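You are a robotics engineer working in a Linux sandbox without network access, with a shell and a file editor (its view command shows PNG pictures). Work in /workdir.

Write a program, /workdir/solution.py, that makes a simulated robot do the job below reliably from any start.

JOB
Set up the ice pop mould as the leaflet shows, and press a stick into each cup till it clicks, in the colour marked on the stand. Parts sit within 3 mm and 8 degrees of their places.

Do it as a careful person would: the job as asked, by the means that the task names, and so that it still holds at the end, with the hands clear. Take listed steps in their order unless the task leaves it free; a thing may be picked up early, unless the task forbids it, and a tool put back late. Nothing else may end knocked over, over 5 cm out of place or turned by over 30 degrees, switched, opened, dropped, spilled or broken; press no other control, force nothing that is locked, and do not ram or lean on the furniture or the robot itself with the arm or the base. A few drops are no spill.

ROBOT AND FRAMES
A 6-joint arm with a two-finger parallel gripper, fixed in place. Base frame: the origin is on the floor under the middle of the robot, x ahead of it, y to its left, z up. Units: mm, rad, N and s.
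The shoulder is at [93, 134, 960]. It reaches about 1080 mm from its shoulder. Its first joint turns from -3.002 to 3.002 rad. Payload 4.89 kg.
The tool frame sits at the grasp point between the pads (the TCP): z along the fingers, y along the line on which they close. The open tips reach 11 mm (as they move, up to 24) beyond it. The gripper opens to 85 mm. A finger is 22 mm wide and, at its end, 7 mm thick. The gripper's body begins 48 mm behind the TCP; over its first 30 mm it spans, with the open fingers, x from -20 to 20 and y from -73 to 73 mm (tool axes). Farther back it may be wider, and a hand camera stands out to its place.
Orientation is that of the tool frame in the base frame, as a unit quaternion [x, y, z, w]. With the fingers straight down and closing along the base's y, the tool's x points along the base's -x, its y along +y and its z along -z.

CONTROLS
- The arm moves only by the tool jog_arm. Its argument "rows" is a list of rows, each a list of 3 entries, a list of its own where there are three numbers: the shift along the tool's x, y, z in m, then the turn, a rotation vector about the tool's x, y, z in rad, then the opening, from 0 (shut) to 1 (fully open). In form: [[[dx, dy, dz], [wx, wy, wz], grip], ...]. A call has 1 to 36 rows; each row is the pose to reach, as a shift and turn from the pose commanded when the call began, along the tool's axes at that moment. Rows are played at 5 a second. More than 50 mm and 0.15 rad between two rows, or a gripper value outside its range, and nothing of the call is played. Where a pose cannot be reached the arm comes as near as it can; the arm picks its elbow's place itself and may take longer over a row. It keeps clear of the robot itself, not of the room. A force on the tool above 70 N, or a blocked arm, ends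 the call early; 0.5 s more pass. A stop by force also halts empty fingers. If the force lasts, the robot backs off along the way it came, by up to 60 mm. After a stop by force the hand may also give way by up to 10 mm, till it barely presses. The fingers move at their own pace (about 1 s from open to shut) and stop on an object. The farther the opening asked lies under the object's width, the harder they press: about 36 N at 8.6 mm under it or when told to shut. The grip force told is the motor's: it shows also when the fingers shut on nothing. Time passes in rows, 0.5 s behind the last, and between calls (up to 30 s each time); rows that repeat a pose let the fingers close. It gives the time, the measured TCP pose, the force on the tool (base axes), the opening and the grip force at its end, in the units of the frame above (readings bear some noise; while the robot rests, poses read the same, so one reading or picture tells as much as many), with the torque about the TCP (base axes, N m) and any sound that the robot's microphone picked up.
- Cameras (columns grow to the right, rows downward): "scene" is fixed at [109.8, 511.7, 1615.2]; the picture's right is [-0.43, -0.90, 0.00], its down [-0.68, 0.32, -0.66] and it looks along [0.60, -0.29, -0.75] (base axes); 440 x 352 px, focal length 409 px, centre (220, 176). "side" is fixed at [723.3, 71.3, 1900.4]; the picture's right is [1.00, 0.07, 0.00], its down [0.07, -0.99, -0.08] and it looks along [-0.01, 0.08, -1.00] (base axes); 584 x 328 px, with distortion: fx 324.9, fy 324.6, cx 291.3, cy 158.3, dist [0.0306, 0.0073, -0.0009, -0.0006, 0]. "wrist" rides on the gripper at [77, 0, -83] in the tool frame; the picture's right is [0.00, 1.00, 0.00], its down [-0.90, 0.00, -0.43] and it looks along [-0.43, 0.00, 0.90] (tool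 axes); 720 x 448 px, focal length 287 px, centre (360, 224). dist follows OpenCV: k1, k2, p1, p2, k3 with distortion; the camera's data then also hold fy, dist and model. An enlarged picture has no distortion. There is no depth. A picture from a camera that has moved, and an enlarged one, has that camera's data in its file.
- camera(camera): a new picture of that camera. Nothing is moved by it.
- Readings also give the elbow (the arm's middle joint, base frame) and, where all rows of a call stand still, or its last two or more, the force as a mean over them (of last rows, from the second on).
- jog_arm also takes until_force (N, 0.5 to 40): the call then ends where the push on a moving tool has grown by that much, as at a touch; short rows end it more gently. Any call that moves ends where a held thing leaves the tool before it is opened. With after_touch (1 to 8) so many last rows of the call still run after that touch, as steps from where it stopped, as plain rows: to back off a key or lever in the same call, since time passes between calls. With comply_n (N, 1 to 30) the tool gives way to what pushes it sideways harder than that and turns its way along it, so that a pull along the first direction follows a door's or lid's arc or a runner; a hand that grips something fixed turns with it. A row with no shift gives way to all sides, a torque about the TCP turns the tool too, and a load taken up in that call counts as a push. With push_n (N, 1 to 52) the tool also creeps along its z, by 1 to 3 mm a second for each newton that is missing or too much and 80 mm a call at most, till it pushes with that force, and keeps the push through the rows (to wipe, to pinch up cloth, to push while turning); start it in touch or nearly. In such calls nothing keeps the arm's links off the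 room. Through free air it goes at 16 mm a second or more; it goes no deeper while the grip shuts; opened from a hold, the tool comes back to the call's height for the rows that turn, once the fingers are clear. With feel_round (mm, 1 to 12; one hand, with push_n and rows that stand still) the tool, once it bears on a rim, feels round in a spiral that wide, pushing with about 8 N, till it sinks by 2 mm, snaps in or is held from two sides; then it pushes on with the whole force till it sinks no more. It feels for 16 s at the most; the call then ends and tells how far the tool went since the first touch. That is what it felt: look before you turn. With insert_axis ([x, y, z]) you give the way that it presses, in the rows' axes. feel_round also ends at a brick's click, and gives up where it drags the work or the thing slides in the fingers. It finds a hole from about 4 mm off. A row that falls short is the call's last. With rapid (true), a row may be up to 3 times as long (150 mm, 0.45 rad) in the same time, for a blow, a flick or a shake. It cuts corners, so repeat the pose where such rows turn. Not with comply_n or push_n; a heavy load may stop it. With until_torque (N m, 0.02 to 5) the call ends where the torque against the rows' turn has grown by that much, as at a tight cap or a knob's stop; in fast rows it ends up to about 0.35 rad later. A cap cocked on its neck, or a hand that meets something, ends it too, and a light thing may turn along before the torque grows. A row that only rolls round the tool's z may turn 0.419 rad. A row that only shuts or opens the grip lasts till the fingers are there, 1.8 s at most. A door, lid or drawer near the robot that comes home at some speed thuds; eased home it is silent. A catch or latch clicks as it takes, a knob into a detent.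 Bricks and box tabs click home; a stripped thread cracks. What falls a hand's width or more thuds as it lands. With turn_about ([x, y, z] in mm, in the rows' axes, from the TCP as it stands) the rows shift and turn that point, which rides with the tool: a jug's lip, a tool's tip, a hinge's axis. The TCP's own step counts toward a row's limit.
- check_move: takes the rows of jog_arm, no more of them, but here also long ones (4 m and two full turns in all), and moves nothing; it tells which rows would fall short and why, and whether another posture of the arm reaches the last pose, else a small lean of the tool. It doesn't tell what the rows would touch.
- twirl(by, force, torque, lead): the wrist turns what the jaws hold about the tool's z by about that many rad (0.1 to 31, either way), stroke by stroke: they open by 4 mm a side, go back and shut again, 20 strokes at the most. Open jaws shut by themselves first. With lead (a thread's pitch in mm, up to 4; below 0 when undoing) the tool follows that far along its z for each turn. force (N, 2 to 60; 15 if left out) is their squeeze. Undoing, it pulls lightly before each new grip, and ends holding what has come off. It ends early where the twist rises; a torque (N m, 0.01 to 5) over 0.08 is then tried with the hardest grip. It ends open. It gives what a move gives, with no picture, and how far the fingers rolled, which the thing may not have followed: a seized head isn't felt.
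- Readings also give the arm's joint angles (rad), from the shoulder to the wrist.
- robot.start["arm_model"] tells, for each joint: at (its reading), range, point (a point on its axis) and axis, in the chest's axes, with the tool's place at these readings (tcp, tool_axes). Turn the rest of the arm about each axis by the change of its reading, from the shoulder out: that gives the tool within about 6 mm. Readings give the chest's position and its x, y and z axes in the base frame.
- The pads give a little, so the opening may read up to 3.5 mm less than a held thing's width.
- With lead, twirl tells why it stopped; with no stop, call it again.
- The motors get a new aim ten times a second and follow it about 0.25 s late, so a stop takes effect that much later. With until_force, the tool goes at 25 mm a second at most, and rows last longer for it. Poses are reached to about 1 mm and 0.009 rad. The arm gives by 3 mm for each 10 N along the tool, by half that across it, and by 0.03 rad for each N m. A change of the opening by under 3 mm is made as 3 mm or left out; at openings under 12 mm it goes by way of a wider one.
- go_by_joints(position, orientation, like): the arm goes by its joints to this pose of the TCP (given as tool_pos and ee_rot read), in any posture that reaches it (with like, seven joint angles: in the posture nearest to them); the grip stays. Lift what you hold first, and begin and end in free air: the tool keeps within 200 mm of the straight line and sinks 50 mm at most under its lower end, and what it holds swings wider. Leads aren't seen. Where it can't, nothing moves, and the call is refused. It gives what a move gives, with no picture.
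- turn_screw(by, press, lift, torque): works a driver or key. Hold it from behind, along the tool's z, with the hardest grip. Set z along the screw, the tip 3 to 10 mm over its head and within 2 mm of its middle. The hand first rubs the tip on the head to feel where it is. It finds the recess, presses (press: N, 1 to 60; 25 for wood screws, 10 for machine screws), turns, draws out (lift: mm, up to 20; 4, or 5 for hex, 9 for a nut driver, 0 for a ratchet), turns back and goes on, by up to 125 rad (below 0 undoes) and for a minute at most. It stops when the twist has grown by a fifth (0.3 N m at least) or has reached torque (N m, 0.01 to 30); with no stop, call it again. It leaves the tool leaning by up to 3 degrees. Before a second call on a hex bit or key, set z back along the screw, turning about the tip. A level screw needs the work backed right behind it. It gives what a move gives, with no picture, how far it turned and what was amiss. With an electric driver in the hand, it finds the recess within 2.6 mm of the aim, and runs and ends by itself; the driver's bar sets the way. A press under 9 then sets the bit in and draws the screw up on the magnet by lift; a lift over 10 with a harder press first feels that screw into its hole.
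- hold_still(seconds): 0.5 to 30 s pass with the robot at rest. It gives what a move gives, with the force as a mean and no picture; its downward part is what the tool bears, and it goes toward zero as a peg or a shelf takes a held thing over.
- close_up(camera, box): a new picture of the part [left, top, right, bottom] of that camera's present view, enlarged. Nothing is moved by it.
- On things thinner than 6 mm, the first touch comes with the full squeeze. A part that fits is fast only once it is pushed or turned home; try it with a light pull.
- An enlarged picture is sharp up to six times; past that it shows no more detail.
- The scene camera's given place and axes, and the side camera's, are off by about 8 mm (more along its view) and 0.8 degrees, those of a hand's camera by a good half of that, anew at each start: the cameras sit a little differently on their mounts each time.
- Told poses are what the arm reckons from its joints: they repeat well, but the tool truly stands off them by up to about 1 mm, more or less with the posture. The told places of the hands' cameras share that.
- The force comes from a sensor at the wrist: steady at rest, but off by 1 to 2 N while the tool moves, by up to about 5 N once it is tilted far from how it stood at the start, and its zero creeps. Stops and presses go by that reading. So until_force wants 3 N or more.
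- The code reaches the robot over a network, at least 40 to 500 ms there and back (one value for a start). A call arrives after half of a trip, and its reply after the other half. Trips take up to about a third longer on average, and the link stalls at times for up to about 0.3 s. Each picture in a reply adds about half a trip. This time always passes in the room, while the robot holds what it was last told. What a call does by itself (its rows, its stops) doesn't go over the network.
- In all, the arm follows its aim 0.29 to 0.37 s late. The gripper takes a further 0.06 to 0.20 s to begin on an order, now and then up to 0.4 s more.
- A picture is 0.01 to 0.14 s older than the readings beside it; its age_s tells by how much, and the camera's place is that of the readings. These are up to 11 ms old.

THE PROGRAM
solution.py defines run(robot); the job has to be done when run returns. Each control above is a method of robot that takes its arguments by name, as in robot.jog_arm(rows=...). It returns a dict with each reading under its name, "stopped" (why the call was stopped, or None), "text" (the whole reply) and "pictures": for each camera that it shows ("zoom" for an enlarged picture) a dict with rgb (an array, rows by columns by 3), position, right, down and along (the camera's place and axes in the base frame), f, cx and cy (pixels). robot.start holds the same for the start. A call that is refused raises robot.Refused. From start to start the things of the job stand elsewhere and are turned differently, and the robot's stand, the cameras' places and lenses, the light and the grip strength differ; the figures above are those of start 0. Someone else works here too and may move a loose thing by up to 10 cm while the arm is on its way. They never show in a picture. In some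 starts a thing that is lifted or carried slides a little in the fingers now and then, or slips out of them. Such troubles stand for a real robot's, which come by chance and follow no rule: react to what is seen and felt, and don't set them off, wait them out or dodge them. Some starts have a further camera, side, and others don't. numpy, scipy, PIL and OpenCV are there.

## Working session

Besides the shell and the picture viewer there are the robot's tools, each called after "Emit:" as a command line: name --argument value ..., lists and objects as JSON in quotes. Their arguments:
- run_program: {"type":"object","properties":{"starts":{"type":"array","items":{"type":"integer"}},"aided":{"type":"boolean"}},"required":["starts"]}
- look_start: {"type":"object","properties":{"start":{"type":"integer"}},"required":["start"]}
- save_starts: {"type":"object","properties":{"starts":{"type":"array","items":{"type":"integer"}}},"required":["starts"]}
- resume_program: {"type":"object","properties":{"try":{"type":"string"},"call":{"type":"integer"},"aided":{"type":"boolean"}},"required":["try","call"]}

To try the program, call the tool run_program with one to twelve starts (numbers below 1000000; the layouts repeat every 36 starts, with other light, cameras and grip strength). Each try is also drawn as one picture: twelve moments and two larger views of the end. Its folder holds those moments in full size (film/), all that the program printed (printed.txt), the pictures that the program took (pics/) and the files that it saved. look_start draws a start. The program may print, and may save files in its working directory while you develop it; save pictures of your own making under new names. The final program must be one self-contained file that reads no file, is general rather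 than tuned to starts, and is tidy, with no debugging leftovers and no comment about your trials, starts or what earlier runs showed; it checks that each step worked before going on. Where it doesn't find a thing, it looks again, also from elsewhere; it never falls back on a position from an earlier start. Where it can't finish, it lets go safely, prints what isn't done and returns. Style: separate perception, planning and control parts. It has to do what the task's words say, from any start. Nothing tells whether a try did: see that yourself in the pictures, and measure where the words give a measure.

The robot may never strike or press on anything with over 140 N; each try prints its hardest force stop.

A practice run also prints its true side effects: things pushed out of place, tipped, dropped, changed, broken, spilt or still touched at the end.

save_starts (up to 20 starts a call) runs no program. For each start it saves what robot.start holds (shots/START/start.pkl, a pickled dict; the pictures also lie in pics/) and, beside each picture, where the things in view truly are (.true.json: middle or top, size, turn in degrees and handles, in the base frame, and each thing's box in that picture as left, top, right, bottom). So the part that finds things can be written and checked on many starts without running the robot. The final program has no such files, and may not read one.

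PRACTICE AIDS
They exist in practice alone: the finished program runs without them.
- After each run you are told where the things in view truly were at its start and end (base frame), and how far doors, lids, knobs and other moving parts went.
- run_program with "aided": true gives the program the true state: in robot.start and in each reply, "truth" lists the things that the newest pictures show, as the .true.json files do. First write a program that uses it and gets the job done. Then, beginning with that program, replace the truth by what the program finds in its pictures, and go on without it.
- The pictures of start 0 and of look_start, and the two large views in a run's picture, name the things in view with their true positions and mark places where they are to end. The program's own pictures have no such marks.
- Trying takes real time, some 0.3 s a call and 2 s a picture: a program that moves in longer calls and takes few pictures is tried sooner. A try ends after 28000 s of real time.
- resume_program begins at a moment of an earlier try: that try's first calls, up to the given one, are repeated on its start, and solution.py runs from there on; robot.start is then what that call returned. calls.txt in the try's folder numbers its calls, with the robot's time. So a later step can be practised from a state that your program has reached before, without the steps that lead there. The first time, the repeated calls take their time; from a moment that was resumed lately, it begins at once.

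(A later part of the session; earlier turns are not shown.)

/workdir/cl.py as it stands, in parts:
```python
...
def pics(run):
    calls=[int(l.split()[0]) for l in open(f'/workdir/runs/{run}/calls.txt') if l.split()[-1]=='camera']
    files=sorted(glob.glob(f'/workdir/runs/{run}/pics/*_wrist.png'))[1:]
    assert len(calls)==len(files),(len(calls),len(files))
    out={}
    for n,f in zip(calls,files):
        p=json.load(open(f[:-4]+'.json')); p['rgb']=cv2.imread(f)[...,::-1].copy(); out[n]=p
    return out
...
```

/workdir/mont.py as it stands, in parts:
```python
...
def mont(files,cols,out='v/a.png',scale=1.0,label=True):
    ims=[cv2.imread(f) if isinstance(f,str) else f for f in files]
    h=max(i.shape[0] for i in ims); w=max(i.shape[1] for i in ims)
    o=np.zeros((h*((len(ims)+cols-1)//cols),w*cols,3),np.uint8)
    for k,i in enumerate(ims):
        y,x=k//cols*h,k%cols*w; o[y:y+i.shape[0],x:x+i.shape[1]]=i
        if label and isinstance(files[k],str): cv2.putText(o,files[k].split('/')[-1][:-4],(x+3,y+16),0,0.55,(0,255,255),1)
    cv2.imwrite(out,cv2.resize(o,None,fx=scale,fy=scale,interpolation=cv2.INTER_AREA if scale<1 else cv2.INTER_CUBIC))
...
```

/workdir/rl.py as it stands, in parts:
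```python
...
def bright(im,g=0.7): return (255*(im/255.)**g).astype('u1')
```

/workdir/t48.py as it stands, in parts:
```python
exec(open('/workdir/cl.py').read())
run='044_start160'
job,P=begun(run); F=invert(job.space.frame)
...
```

View /workdir/v/a.png

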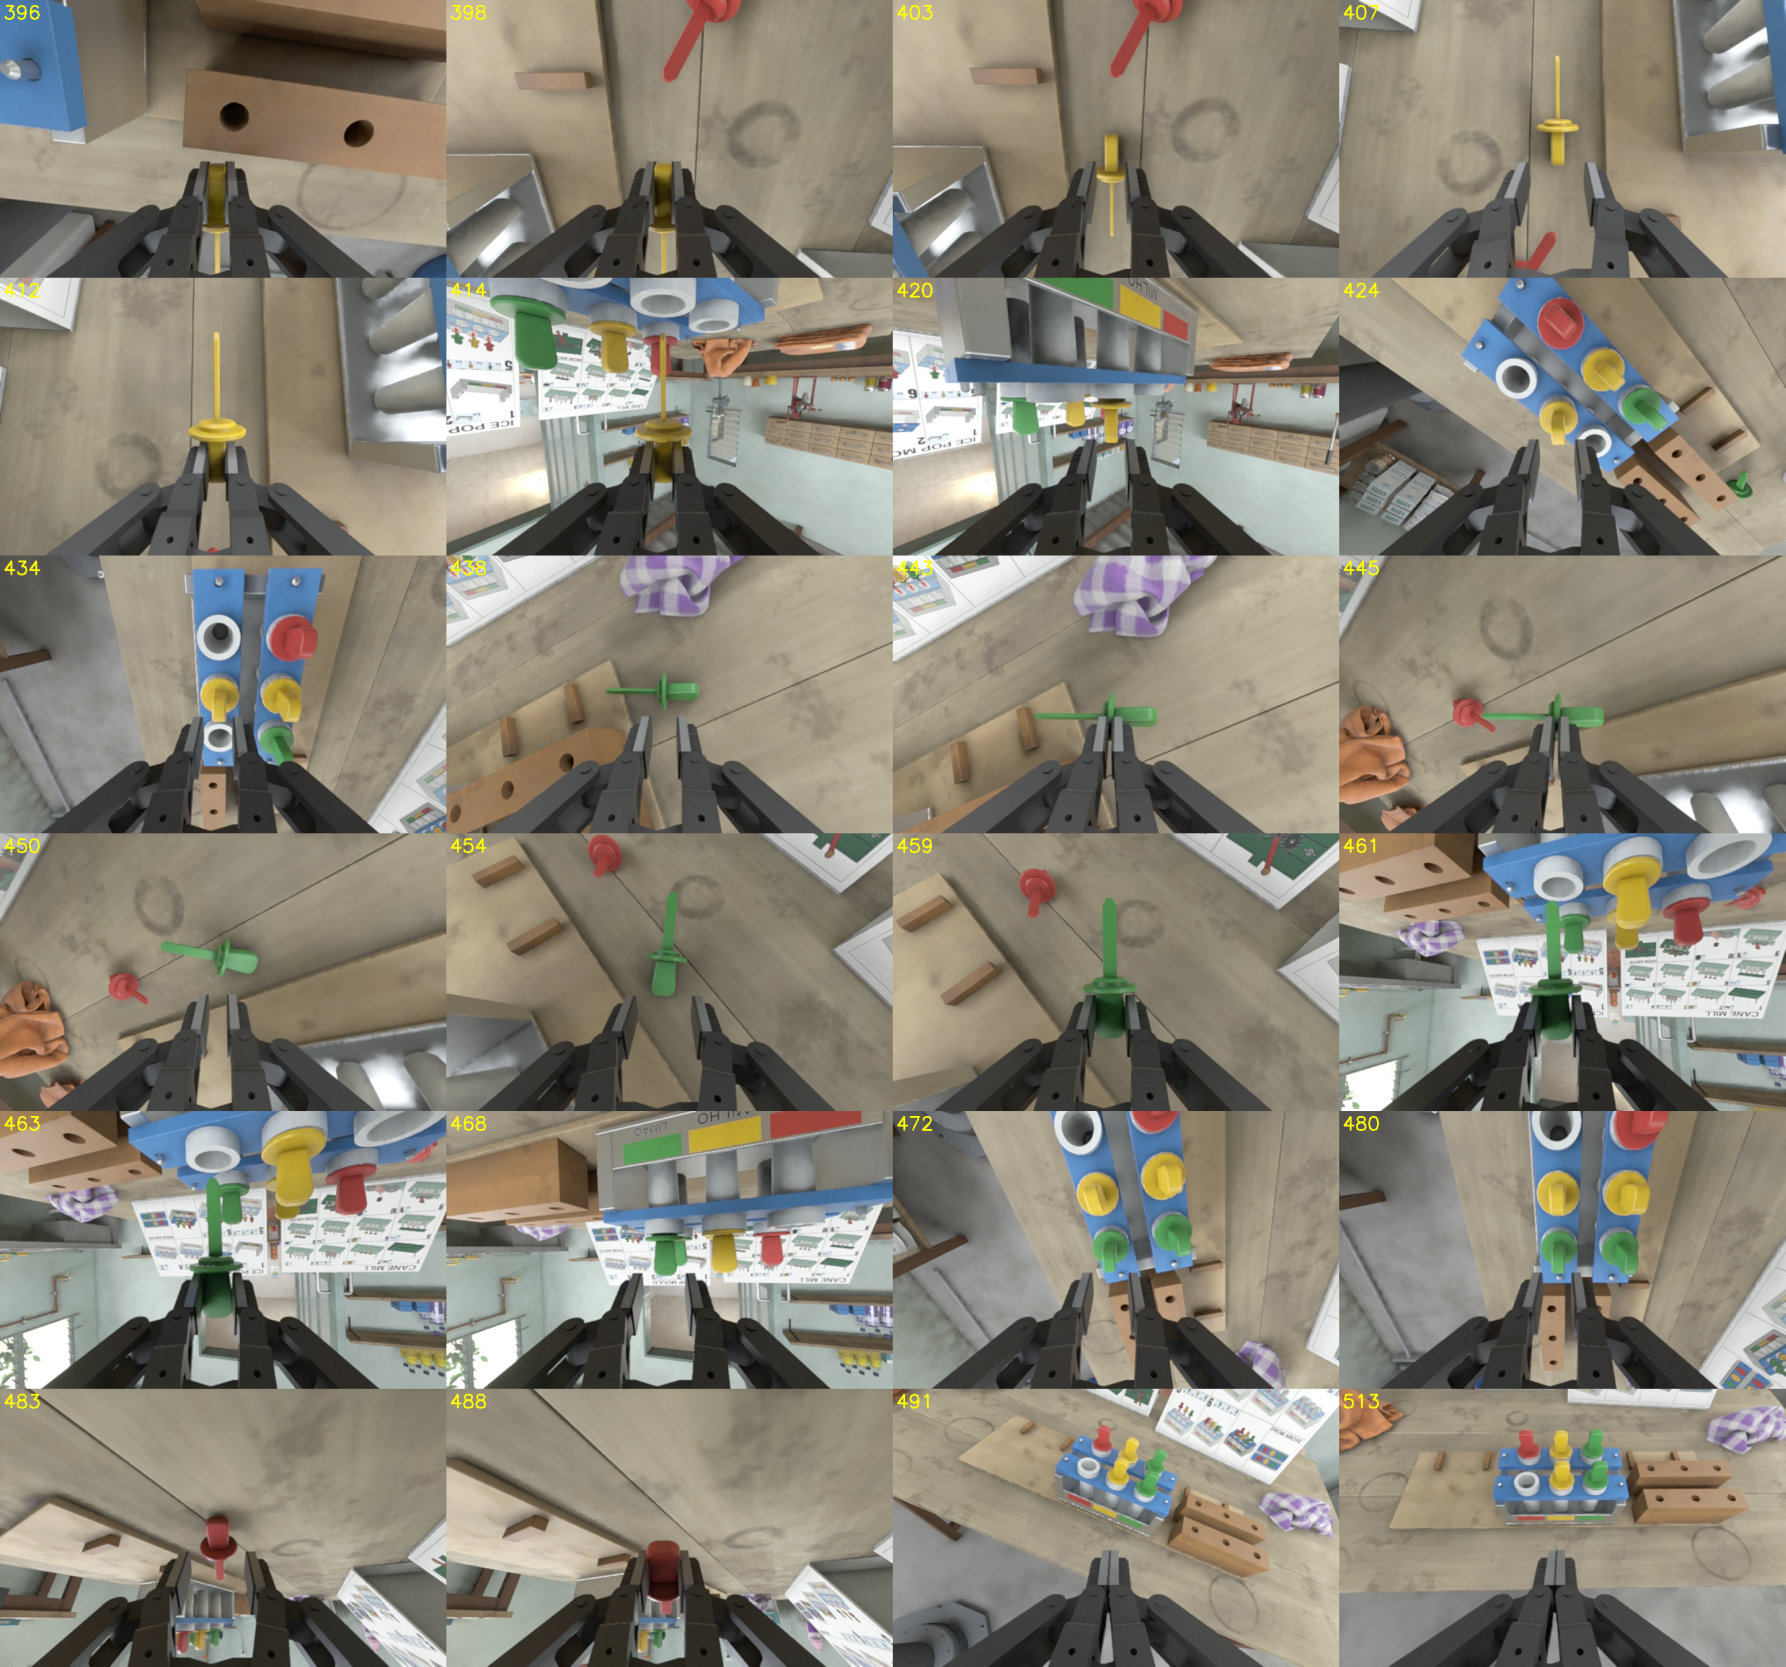

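```bash
cd /workdir; cat src/b_shapes.py | sed -n 1,140p; grep -n "def holds_of" -A75 src/g_plan.py | head -130; cat > t49.py <<'E'
exec(open('/workdir/cl.py').read())
P=pics('044_start160'); print([n for n in sorted(P) if 300<n<370])
ims=[]
for n in (315,320,348,353,356,358,483,488,454,459,407,412):
    m=min(P,key=lambda k:abs(k-n))
    im=bright(P[m]['rgb'][...,::-1].copy())[130:430,230:490]; im=cv2.resize(im,None,fx=1.7,fy=1.7,interpolation=cv2.INTER_CUBIC)
    cv2.putText(im,str(m),(5,30),0,1,(0,255,255),2); ims.append(im)
mont(ims,4,scale=1.0)
E
OMP_NUM_THREADS=1 python3 t49.py
```

```text
# ======================================================================================
# Shapes of the things
# ======================================================================================

BEVELS = unit([d for d in itertools.product((-1, 0, 1), repeat=3) if any(d)])
EDGE_SPACING = 2.5


class Solid:
    """A convex piece, kept as the planes that bound it."""

    def __init__(self, points):
        points = np.asarray(points, float)
        self.hull = ConvexHull(points)
        self.points = points[self.hull.vertices]
        normals = np.vstack([self.hull.equations[:, :3], BEVELS])
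        self.normals = unit(np.unique(normals.round(3) + 0.0, axis=0))
        self.offsets = (self.points @ self.normals.T).max(0)
        self.low, self.high = self.points.min(0), self.points.max(0)

    def gap(self, points):
        """About how far each point lies outside the piece; below zero inside it."""
        return (points @ self.normals.T - self.offsets).max(-1)

    def entry(self, eye, points, grow=0.0):
        """Where the ray from the eye (0) to each point (1) enters the piece; inf if it misses."""
        rays = points - eye
        to_middle = (self.low + self.high) / 2 - eye
        radius = np.linalg.norm(self.high - self.low) / 2 + 2 * abs(grow)
        near = np.linalg.norm(np.cross(unit(rays), to_middle), axis=1) < radius
        result = np.full(len(points), np.inf)
        if near.any():
            slope = rays[near] @ self.normals.T + 1e-9
            crossing = (self.offsets + grow - self.normals @ eye) / slope
            enter = np.where(slope < 0, crossing, -np.inf).max(1)
            leave = np.where(slope > 0, crossing, np.inf).min(1)
            result[near] = np.where((enter < leave) & (leave > 0), enter, np.inf)
        return result

    def edges(self):
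        """Rows of point, tangent and the normals of the two faces that meet there."""
        rows, hull = [], self.hull
        for i, neighbours in enumerate(hull.neighbors):
            for j in neighbours[neighbours > i]:
                first, second = hull.equations[i, :3], hull.equations[j, :3]
                if first @ second < 0.9999:
                    a, b = hull.points[np.intersect1d(hull.simplices[i], hull.simplices[j])]
                    count = int(np.clip(np.linalg.norm(b - a) / EDGE_SPACING, 1, 40))
                    rows += [(a + (b - a) * (k + 0.5) / count, unit(b - a), first, second)
                             for k in range(count)]
        return np.array(rows)


def box(xs, ys, zs):
    return Solid(list(itertools.product(xs, ys, zs)))


def lathe(profile, centre=(0, 0), count=24):
    """A round piece from pairs of radius and height."""
    return Solid(np.vstack([circle(r, z, centre, count) for r, z in profile]))


def loft(levels):
    """A piece of oblong section, from half length, half width and height at each level."""
    return Solid([(sx * x, sy * y, z) for x, y, z in levels for sx in (-1, 1) for sy in (-1, 1)])


def mouth(radius, z, centre=(0, 0), up=1):
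    """The edge rows of a round hole in a face that looks up (or down)."""
    count = int(np.clip(2 * np.pi * radius / EDGE_SPACING, 16, 36))
    outward = circle(1, count=count)
    return np.stack([circle(radius, z, centre, count), np.cross(Z, outward),
                     np.tile(up * Z, (count, 1)), -outward], 1)


class Shape:
    """A thing's convex pieces, and the edges and coloured probe points by which it is found."""

    def __init__(self, solids=(), mouths=(), plain=(), probes=()):
        self.solids = list(solids) + list(plain)
        self.probes = np.vstack(probes) if len(probes) else None
        groups = [solid.edges() for solid in solids] + list(mouths)
        self.edges = np.concatenate(groups) if groups else np.zeros((0, 4, 3))
        self.is_mouth = np.arange(len(self.edges)) >= len(self.edges) - sum(map(len, mouths))
        self.corners = np.vstack([solid.points for solid in self.solids])


BOARD_TOP = 9.0
BOARD_X, BOARD_Y = (-340, 340), (-67.5, 137.5)
RACK_TOP = 71.0
RACK_X, RACK_ROWS, RACK_HALF_WIDTH = (150, 330), (-43.5, 25.5), 20
RACK_HOLES = [(x, y) for y in RACK_ROWS for x in (175, 240, 305)]
RAIL_RESTS = [(-225, 101.5), (225, 101.5)]
REST_TOP = 21.0
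RACK = [box(RACK_X, (y - RACK_HALF_WIDTH, y + RACK_HALF_WIDTH), (BOARD_TOP, RACK_TOP)) for y in RACK_ROWS]
RESTS = [box((x + dx - 6, x + dx + 6), (y - 26, y + 26), (BOARD_TOP, REST_TOP))
         for x, y in RAIL_RESTS for dx in (-55, 55)]
FIXTURES = Shape(plain=RACK + RESTS)
BOARD = Shape(
    RACK, [mouth(7.2, RACK_TOP, hole) for hole in RACK_HOLES], [box(BOARD_X, BOARD_Y, (0, BOARD_TOP))] + RESTS,
    [line((155, y + dy, RACK_TOP), (325, y + dy, RACK_TOP), 5) for y in RACK_ROWS for dy in (-15, 15)])

WALL_TOP, PEG_TOP = 74.0, 91.0
PEG_X, ROW_Y = 100.0, 32.0
CUP_XS = (-56.0, 0.0, 56.0)
STAND = Shape(
    [box((s * 92, s * 108), (-64, 64), (0, WALL_TOP)) for s in (-1, 1)]
    + [box((-92, 92), (-64, 64), (0, 6)), box((-92, 92), (-64, -61), (6, 38))]
    + [lathe([(3.0, WALL_TOP), (3.0, PEG_TOP - 1.5), (1.5, PEG_TOP)], (sx * PEG_X, sy * ROW_Y), 12)
       for sx in (-1, 1) for sy in (-1, 1)],
    probes=[line((x, -61, WALL_TOP), (x, 61, WALL_TOP), 6) for x in (-105, -95, 95, 105)]
    + [line((-80, y, 6), (80, y, 6), 4) for y in (0, 61)])
LABEL = Shape(plain=[box((-86, 86), (-66, -62), (19, 39))])
LABEL_HEIGHT = 29.0

RAIL_HALF = np.array([110.0, 22.0, 5.0])
RAIL = Shape(
    [box(*np.outer(RAIL_HALF, (-1, 1)))],
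    [mouth(radius, up * RAIL_HALF[2], (x, 0), up) for up in (1, -1)
     for radius, xs in ((16.0, CUP_XS), (3.4, (-PEG_X, PEG_X))) for x in xs],
    probes=[line((-107, y, 3), (107, y, 3), 9) for y in (-19, 19)] + [line((-84, 0, 3), (84, 0, 3), 4)])

CUP_HEIGHT, COLLAR_FOOT, COLLAR_RADIUS, CUP_BORE = 82.0, 70.0, 19.7, 13.45
CUP = Shape(
    [lathe([(12.0, 0), (13.2, 1.5), (15.5, COLLAR_FOOT)]),
     lathe([(COLLAR_RADIUS, COLLAR_FOOT), (COLLAR_RADIUS, CUP_HEIGHT)])],
    [mouth(CUP_BORE, CUP_HEIGHT)],
    probes=[circle(r, z, count=n) for r, z, n in ((11, 3, 6), (12, 25, 5), (13, 50, 5), (18, 72, 8), (18, 80, 8))])

# A stick's origin lies in the middle of its disc's underside; z points to the handle's end.
STICK_TIP, PLUG_FOOT, DISC_TOP, HANDLE_TOP, DISC_RADIUS = -61.2, -5.2, 4.1, 38.0, 19.5
HANDLE_HALF, STEM_HALF = np.array([11.0, 6.0]), np.array([4.9, 1.5])
STICK = Shape(
    [lathe([(DISC_RADIUS - 0.7, 0), (DISC_RADIUS, 0.7), (DISC_RADIUS, DISC_TOP - 1), (DISC_RADIUS - 1, DISC_TOP)]),
     lathe([(10.6, PLUG_FOOT), (13.0, PLUG_FOOT + 2), (13.0, 0)]),
     loft([(2.1, STEM_HALF[1], STICK_TIP), (*STEM_HALF, STICK_TIP + 5.4), (*STEM_HALF, PLUG_FOOT)]),
     Solid([(sx * (x - cut_x), sy * (HANDLE_HALF[1] - cut_y), z)
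            for x, z in ((9.2, DISC_TOP), (11.1, 31), (9.3, 35.4), (5.5, HANDLE_TOP))
            for cut_x, cut_y in ((0, 1), (1, 0)) for sx in (-1, 1) for sy in (-1, 1)])],
    probes=[line((0, 0, -57), (0, 0, -10), 10), circle(17.5, 2, count=12), circle(9, -3, count=4)]
[303, 305, 310, 315, 320, 325, 327, 330, 332, 334, 336, 338, 341, 343, 345, 348, 353, 356, 358, 363, 367, 369]
```

View /workdir/v/a.png

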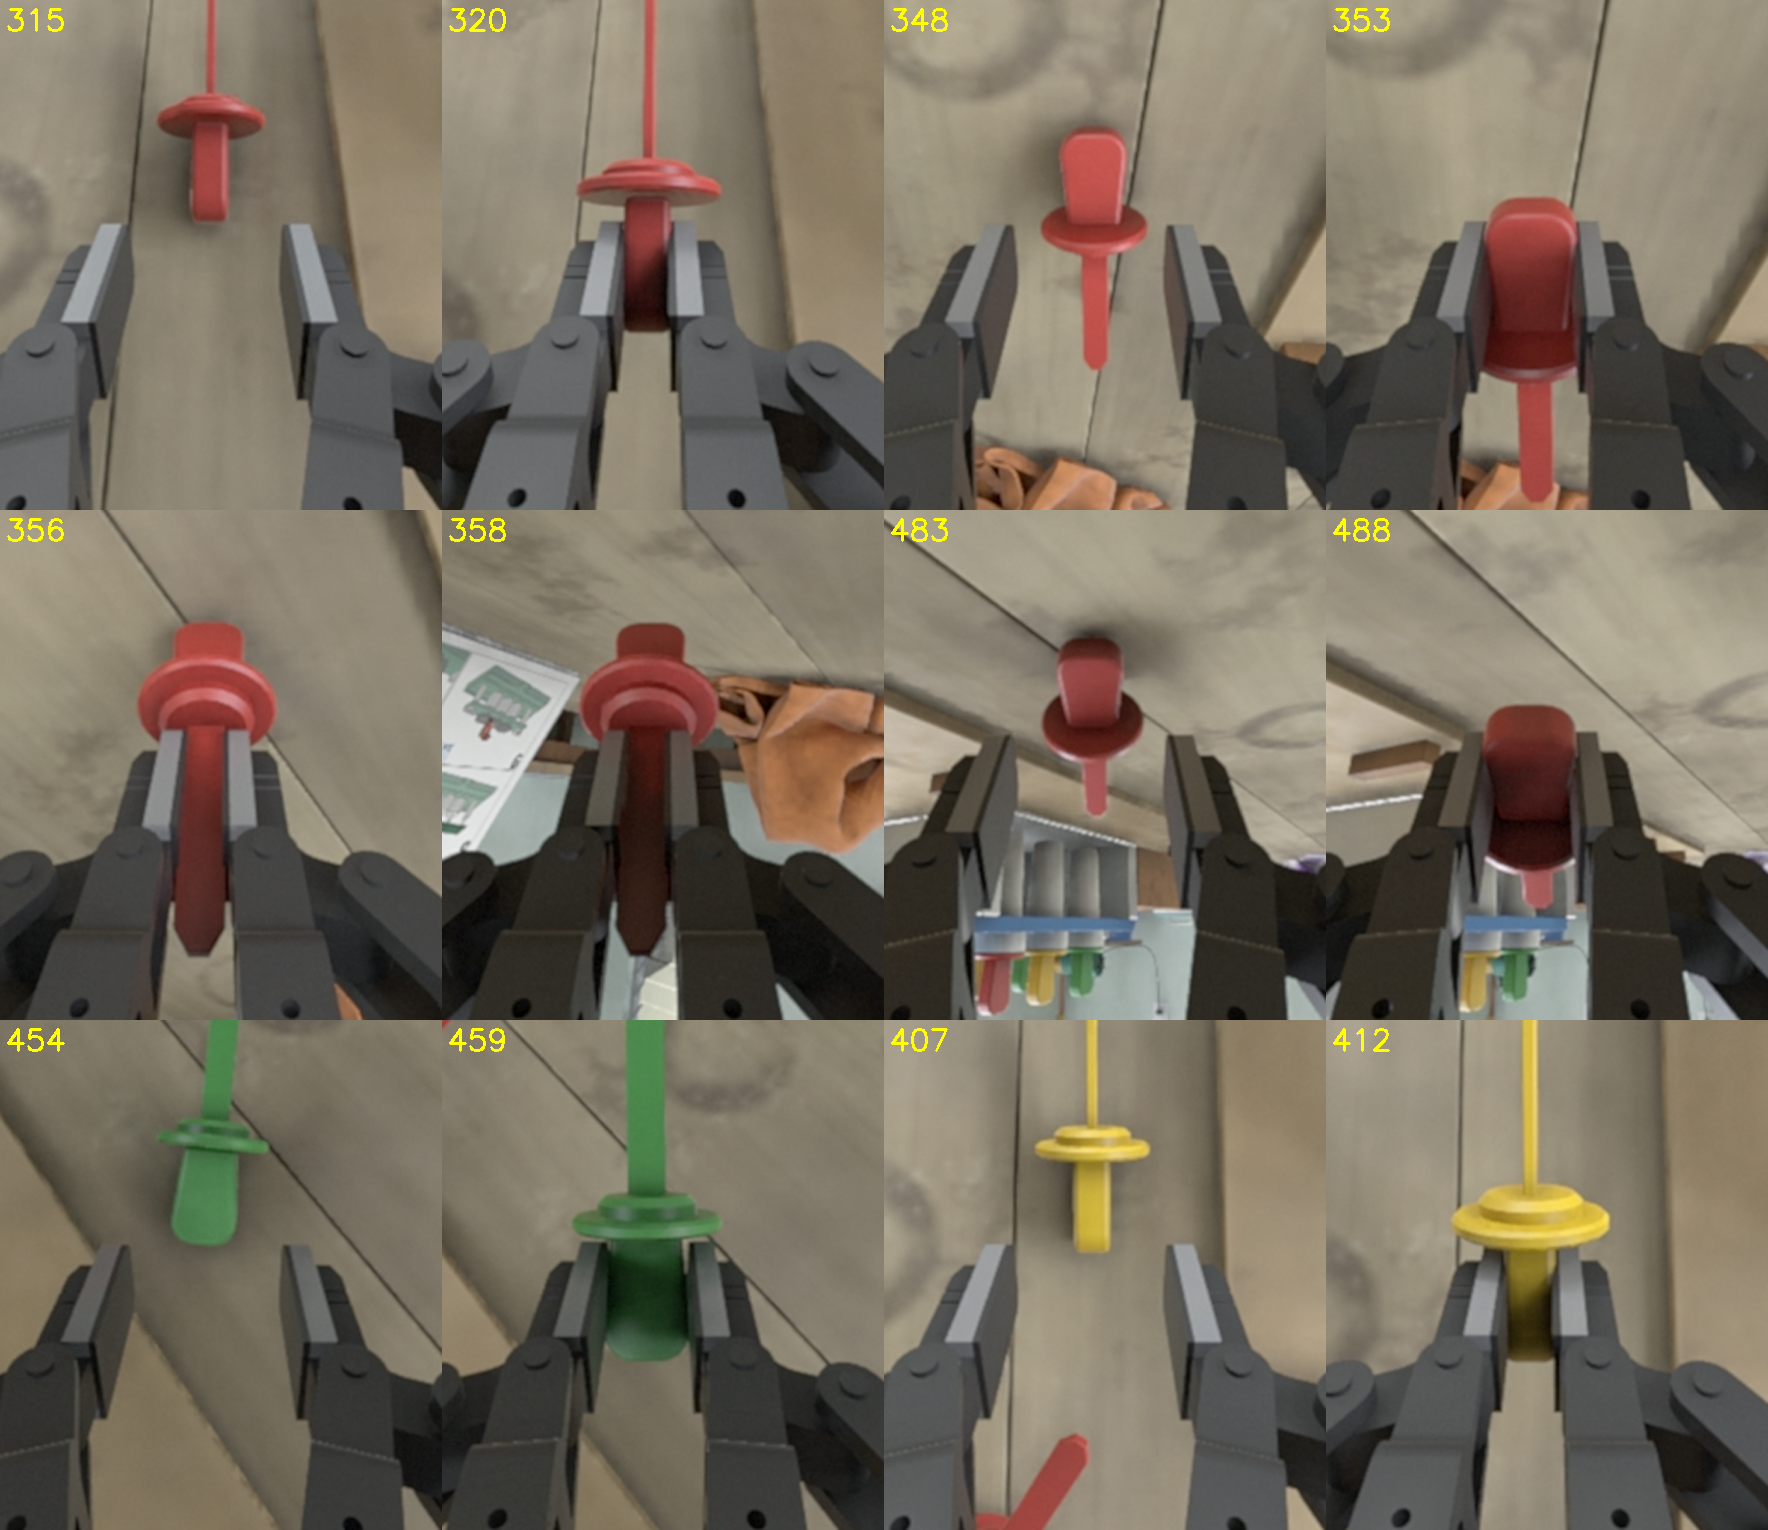

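```bash
cd /workdir; cmp solution.py clean_v3.py && echo "identical to the tested build"; python3 -c "import solution; print('imports, run =', solution.run)"; python3 /tmp/unused.py; awk 'length>120' solution.py | wc -l; grep -nE "open\(|pickle|truth|LOG|imwrite|imread|sleep" solution.py; sed -n 1,32p solution.py; for d in runs/044_*; do echo "== $d"; cat $d/printed.txt; done
```

```text
identical to the tested build
imports, run = <function run at 0x7f911890c7c0>
never read: ['_', '__init__']
rail_holds {'part'}
rack_holds {'board'}
places {'grip'}
suits {'slant', 'width'}
undefined: {'setback'}
0
"""Sets up the ice pop mould: two rails, six cups and six sticks, in the leaflet's order.

The file has these parts: geometry, the shapes of the things, perception, planning and control.
Lengths are in mm, angles in rad. Poses are 4 x 4 matrices. Most of the work is done in the
board's frame: x along the board, y away from the labelled side, z up from the table top.
"""
import contextlib
import dataclasses
import functools
import itertools

import cv2
import numpy as np
from scipy import ndimage
from scipy.spatial import ConvexHull
from scipy.spatial.transform import Rotation

# ======================================================================================
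# Geometry
# ======================================================================================

X, Y, Z = np.eye(3)
rad = np.radians


def unit(v):
    v = np.asarray(v, float)
    return v / np.maximum(np.linalg.norm(v, axis=-1, keepdims=True), 1e-12)


def pose(position=(0, 0, 0), axes=None):
    result = np.eye(4)
== runs/044_start149
The mould is set up.
== runs/044_start150
The mould is set up.
== runs/044_start151
The mould is set up.
== runs/044_start152
back middle stick: the move was cut short
The mould is set up.
== runs/044_start154
front right stick: a stick did not come up
The mould is set up.
== runs/044_start155
The mould is set up.
== runs/044_start156
back right stick: the move was cut short
back right stick: the move was cut short
The mould is set up.
== runs/044_start157
The mould is set up.
== runs/044_start158
front rail: a rail did not come up
front right cup: the move was cut short
The mould is set up.
== runs/044_start159
The mould is set up.
== runs/044_start160
front rail: a rail did not come up
front left stick: the move was cut short
front left stick: the move was cut short
front left stick: the move was cut short
front left stick: no way is found to bring a part there
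Not done: front left stick.
== runs/044_start161
The mould is set up.
```

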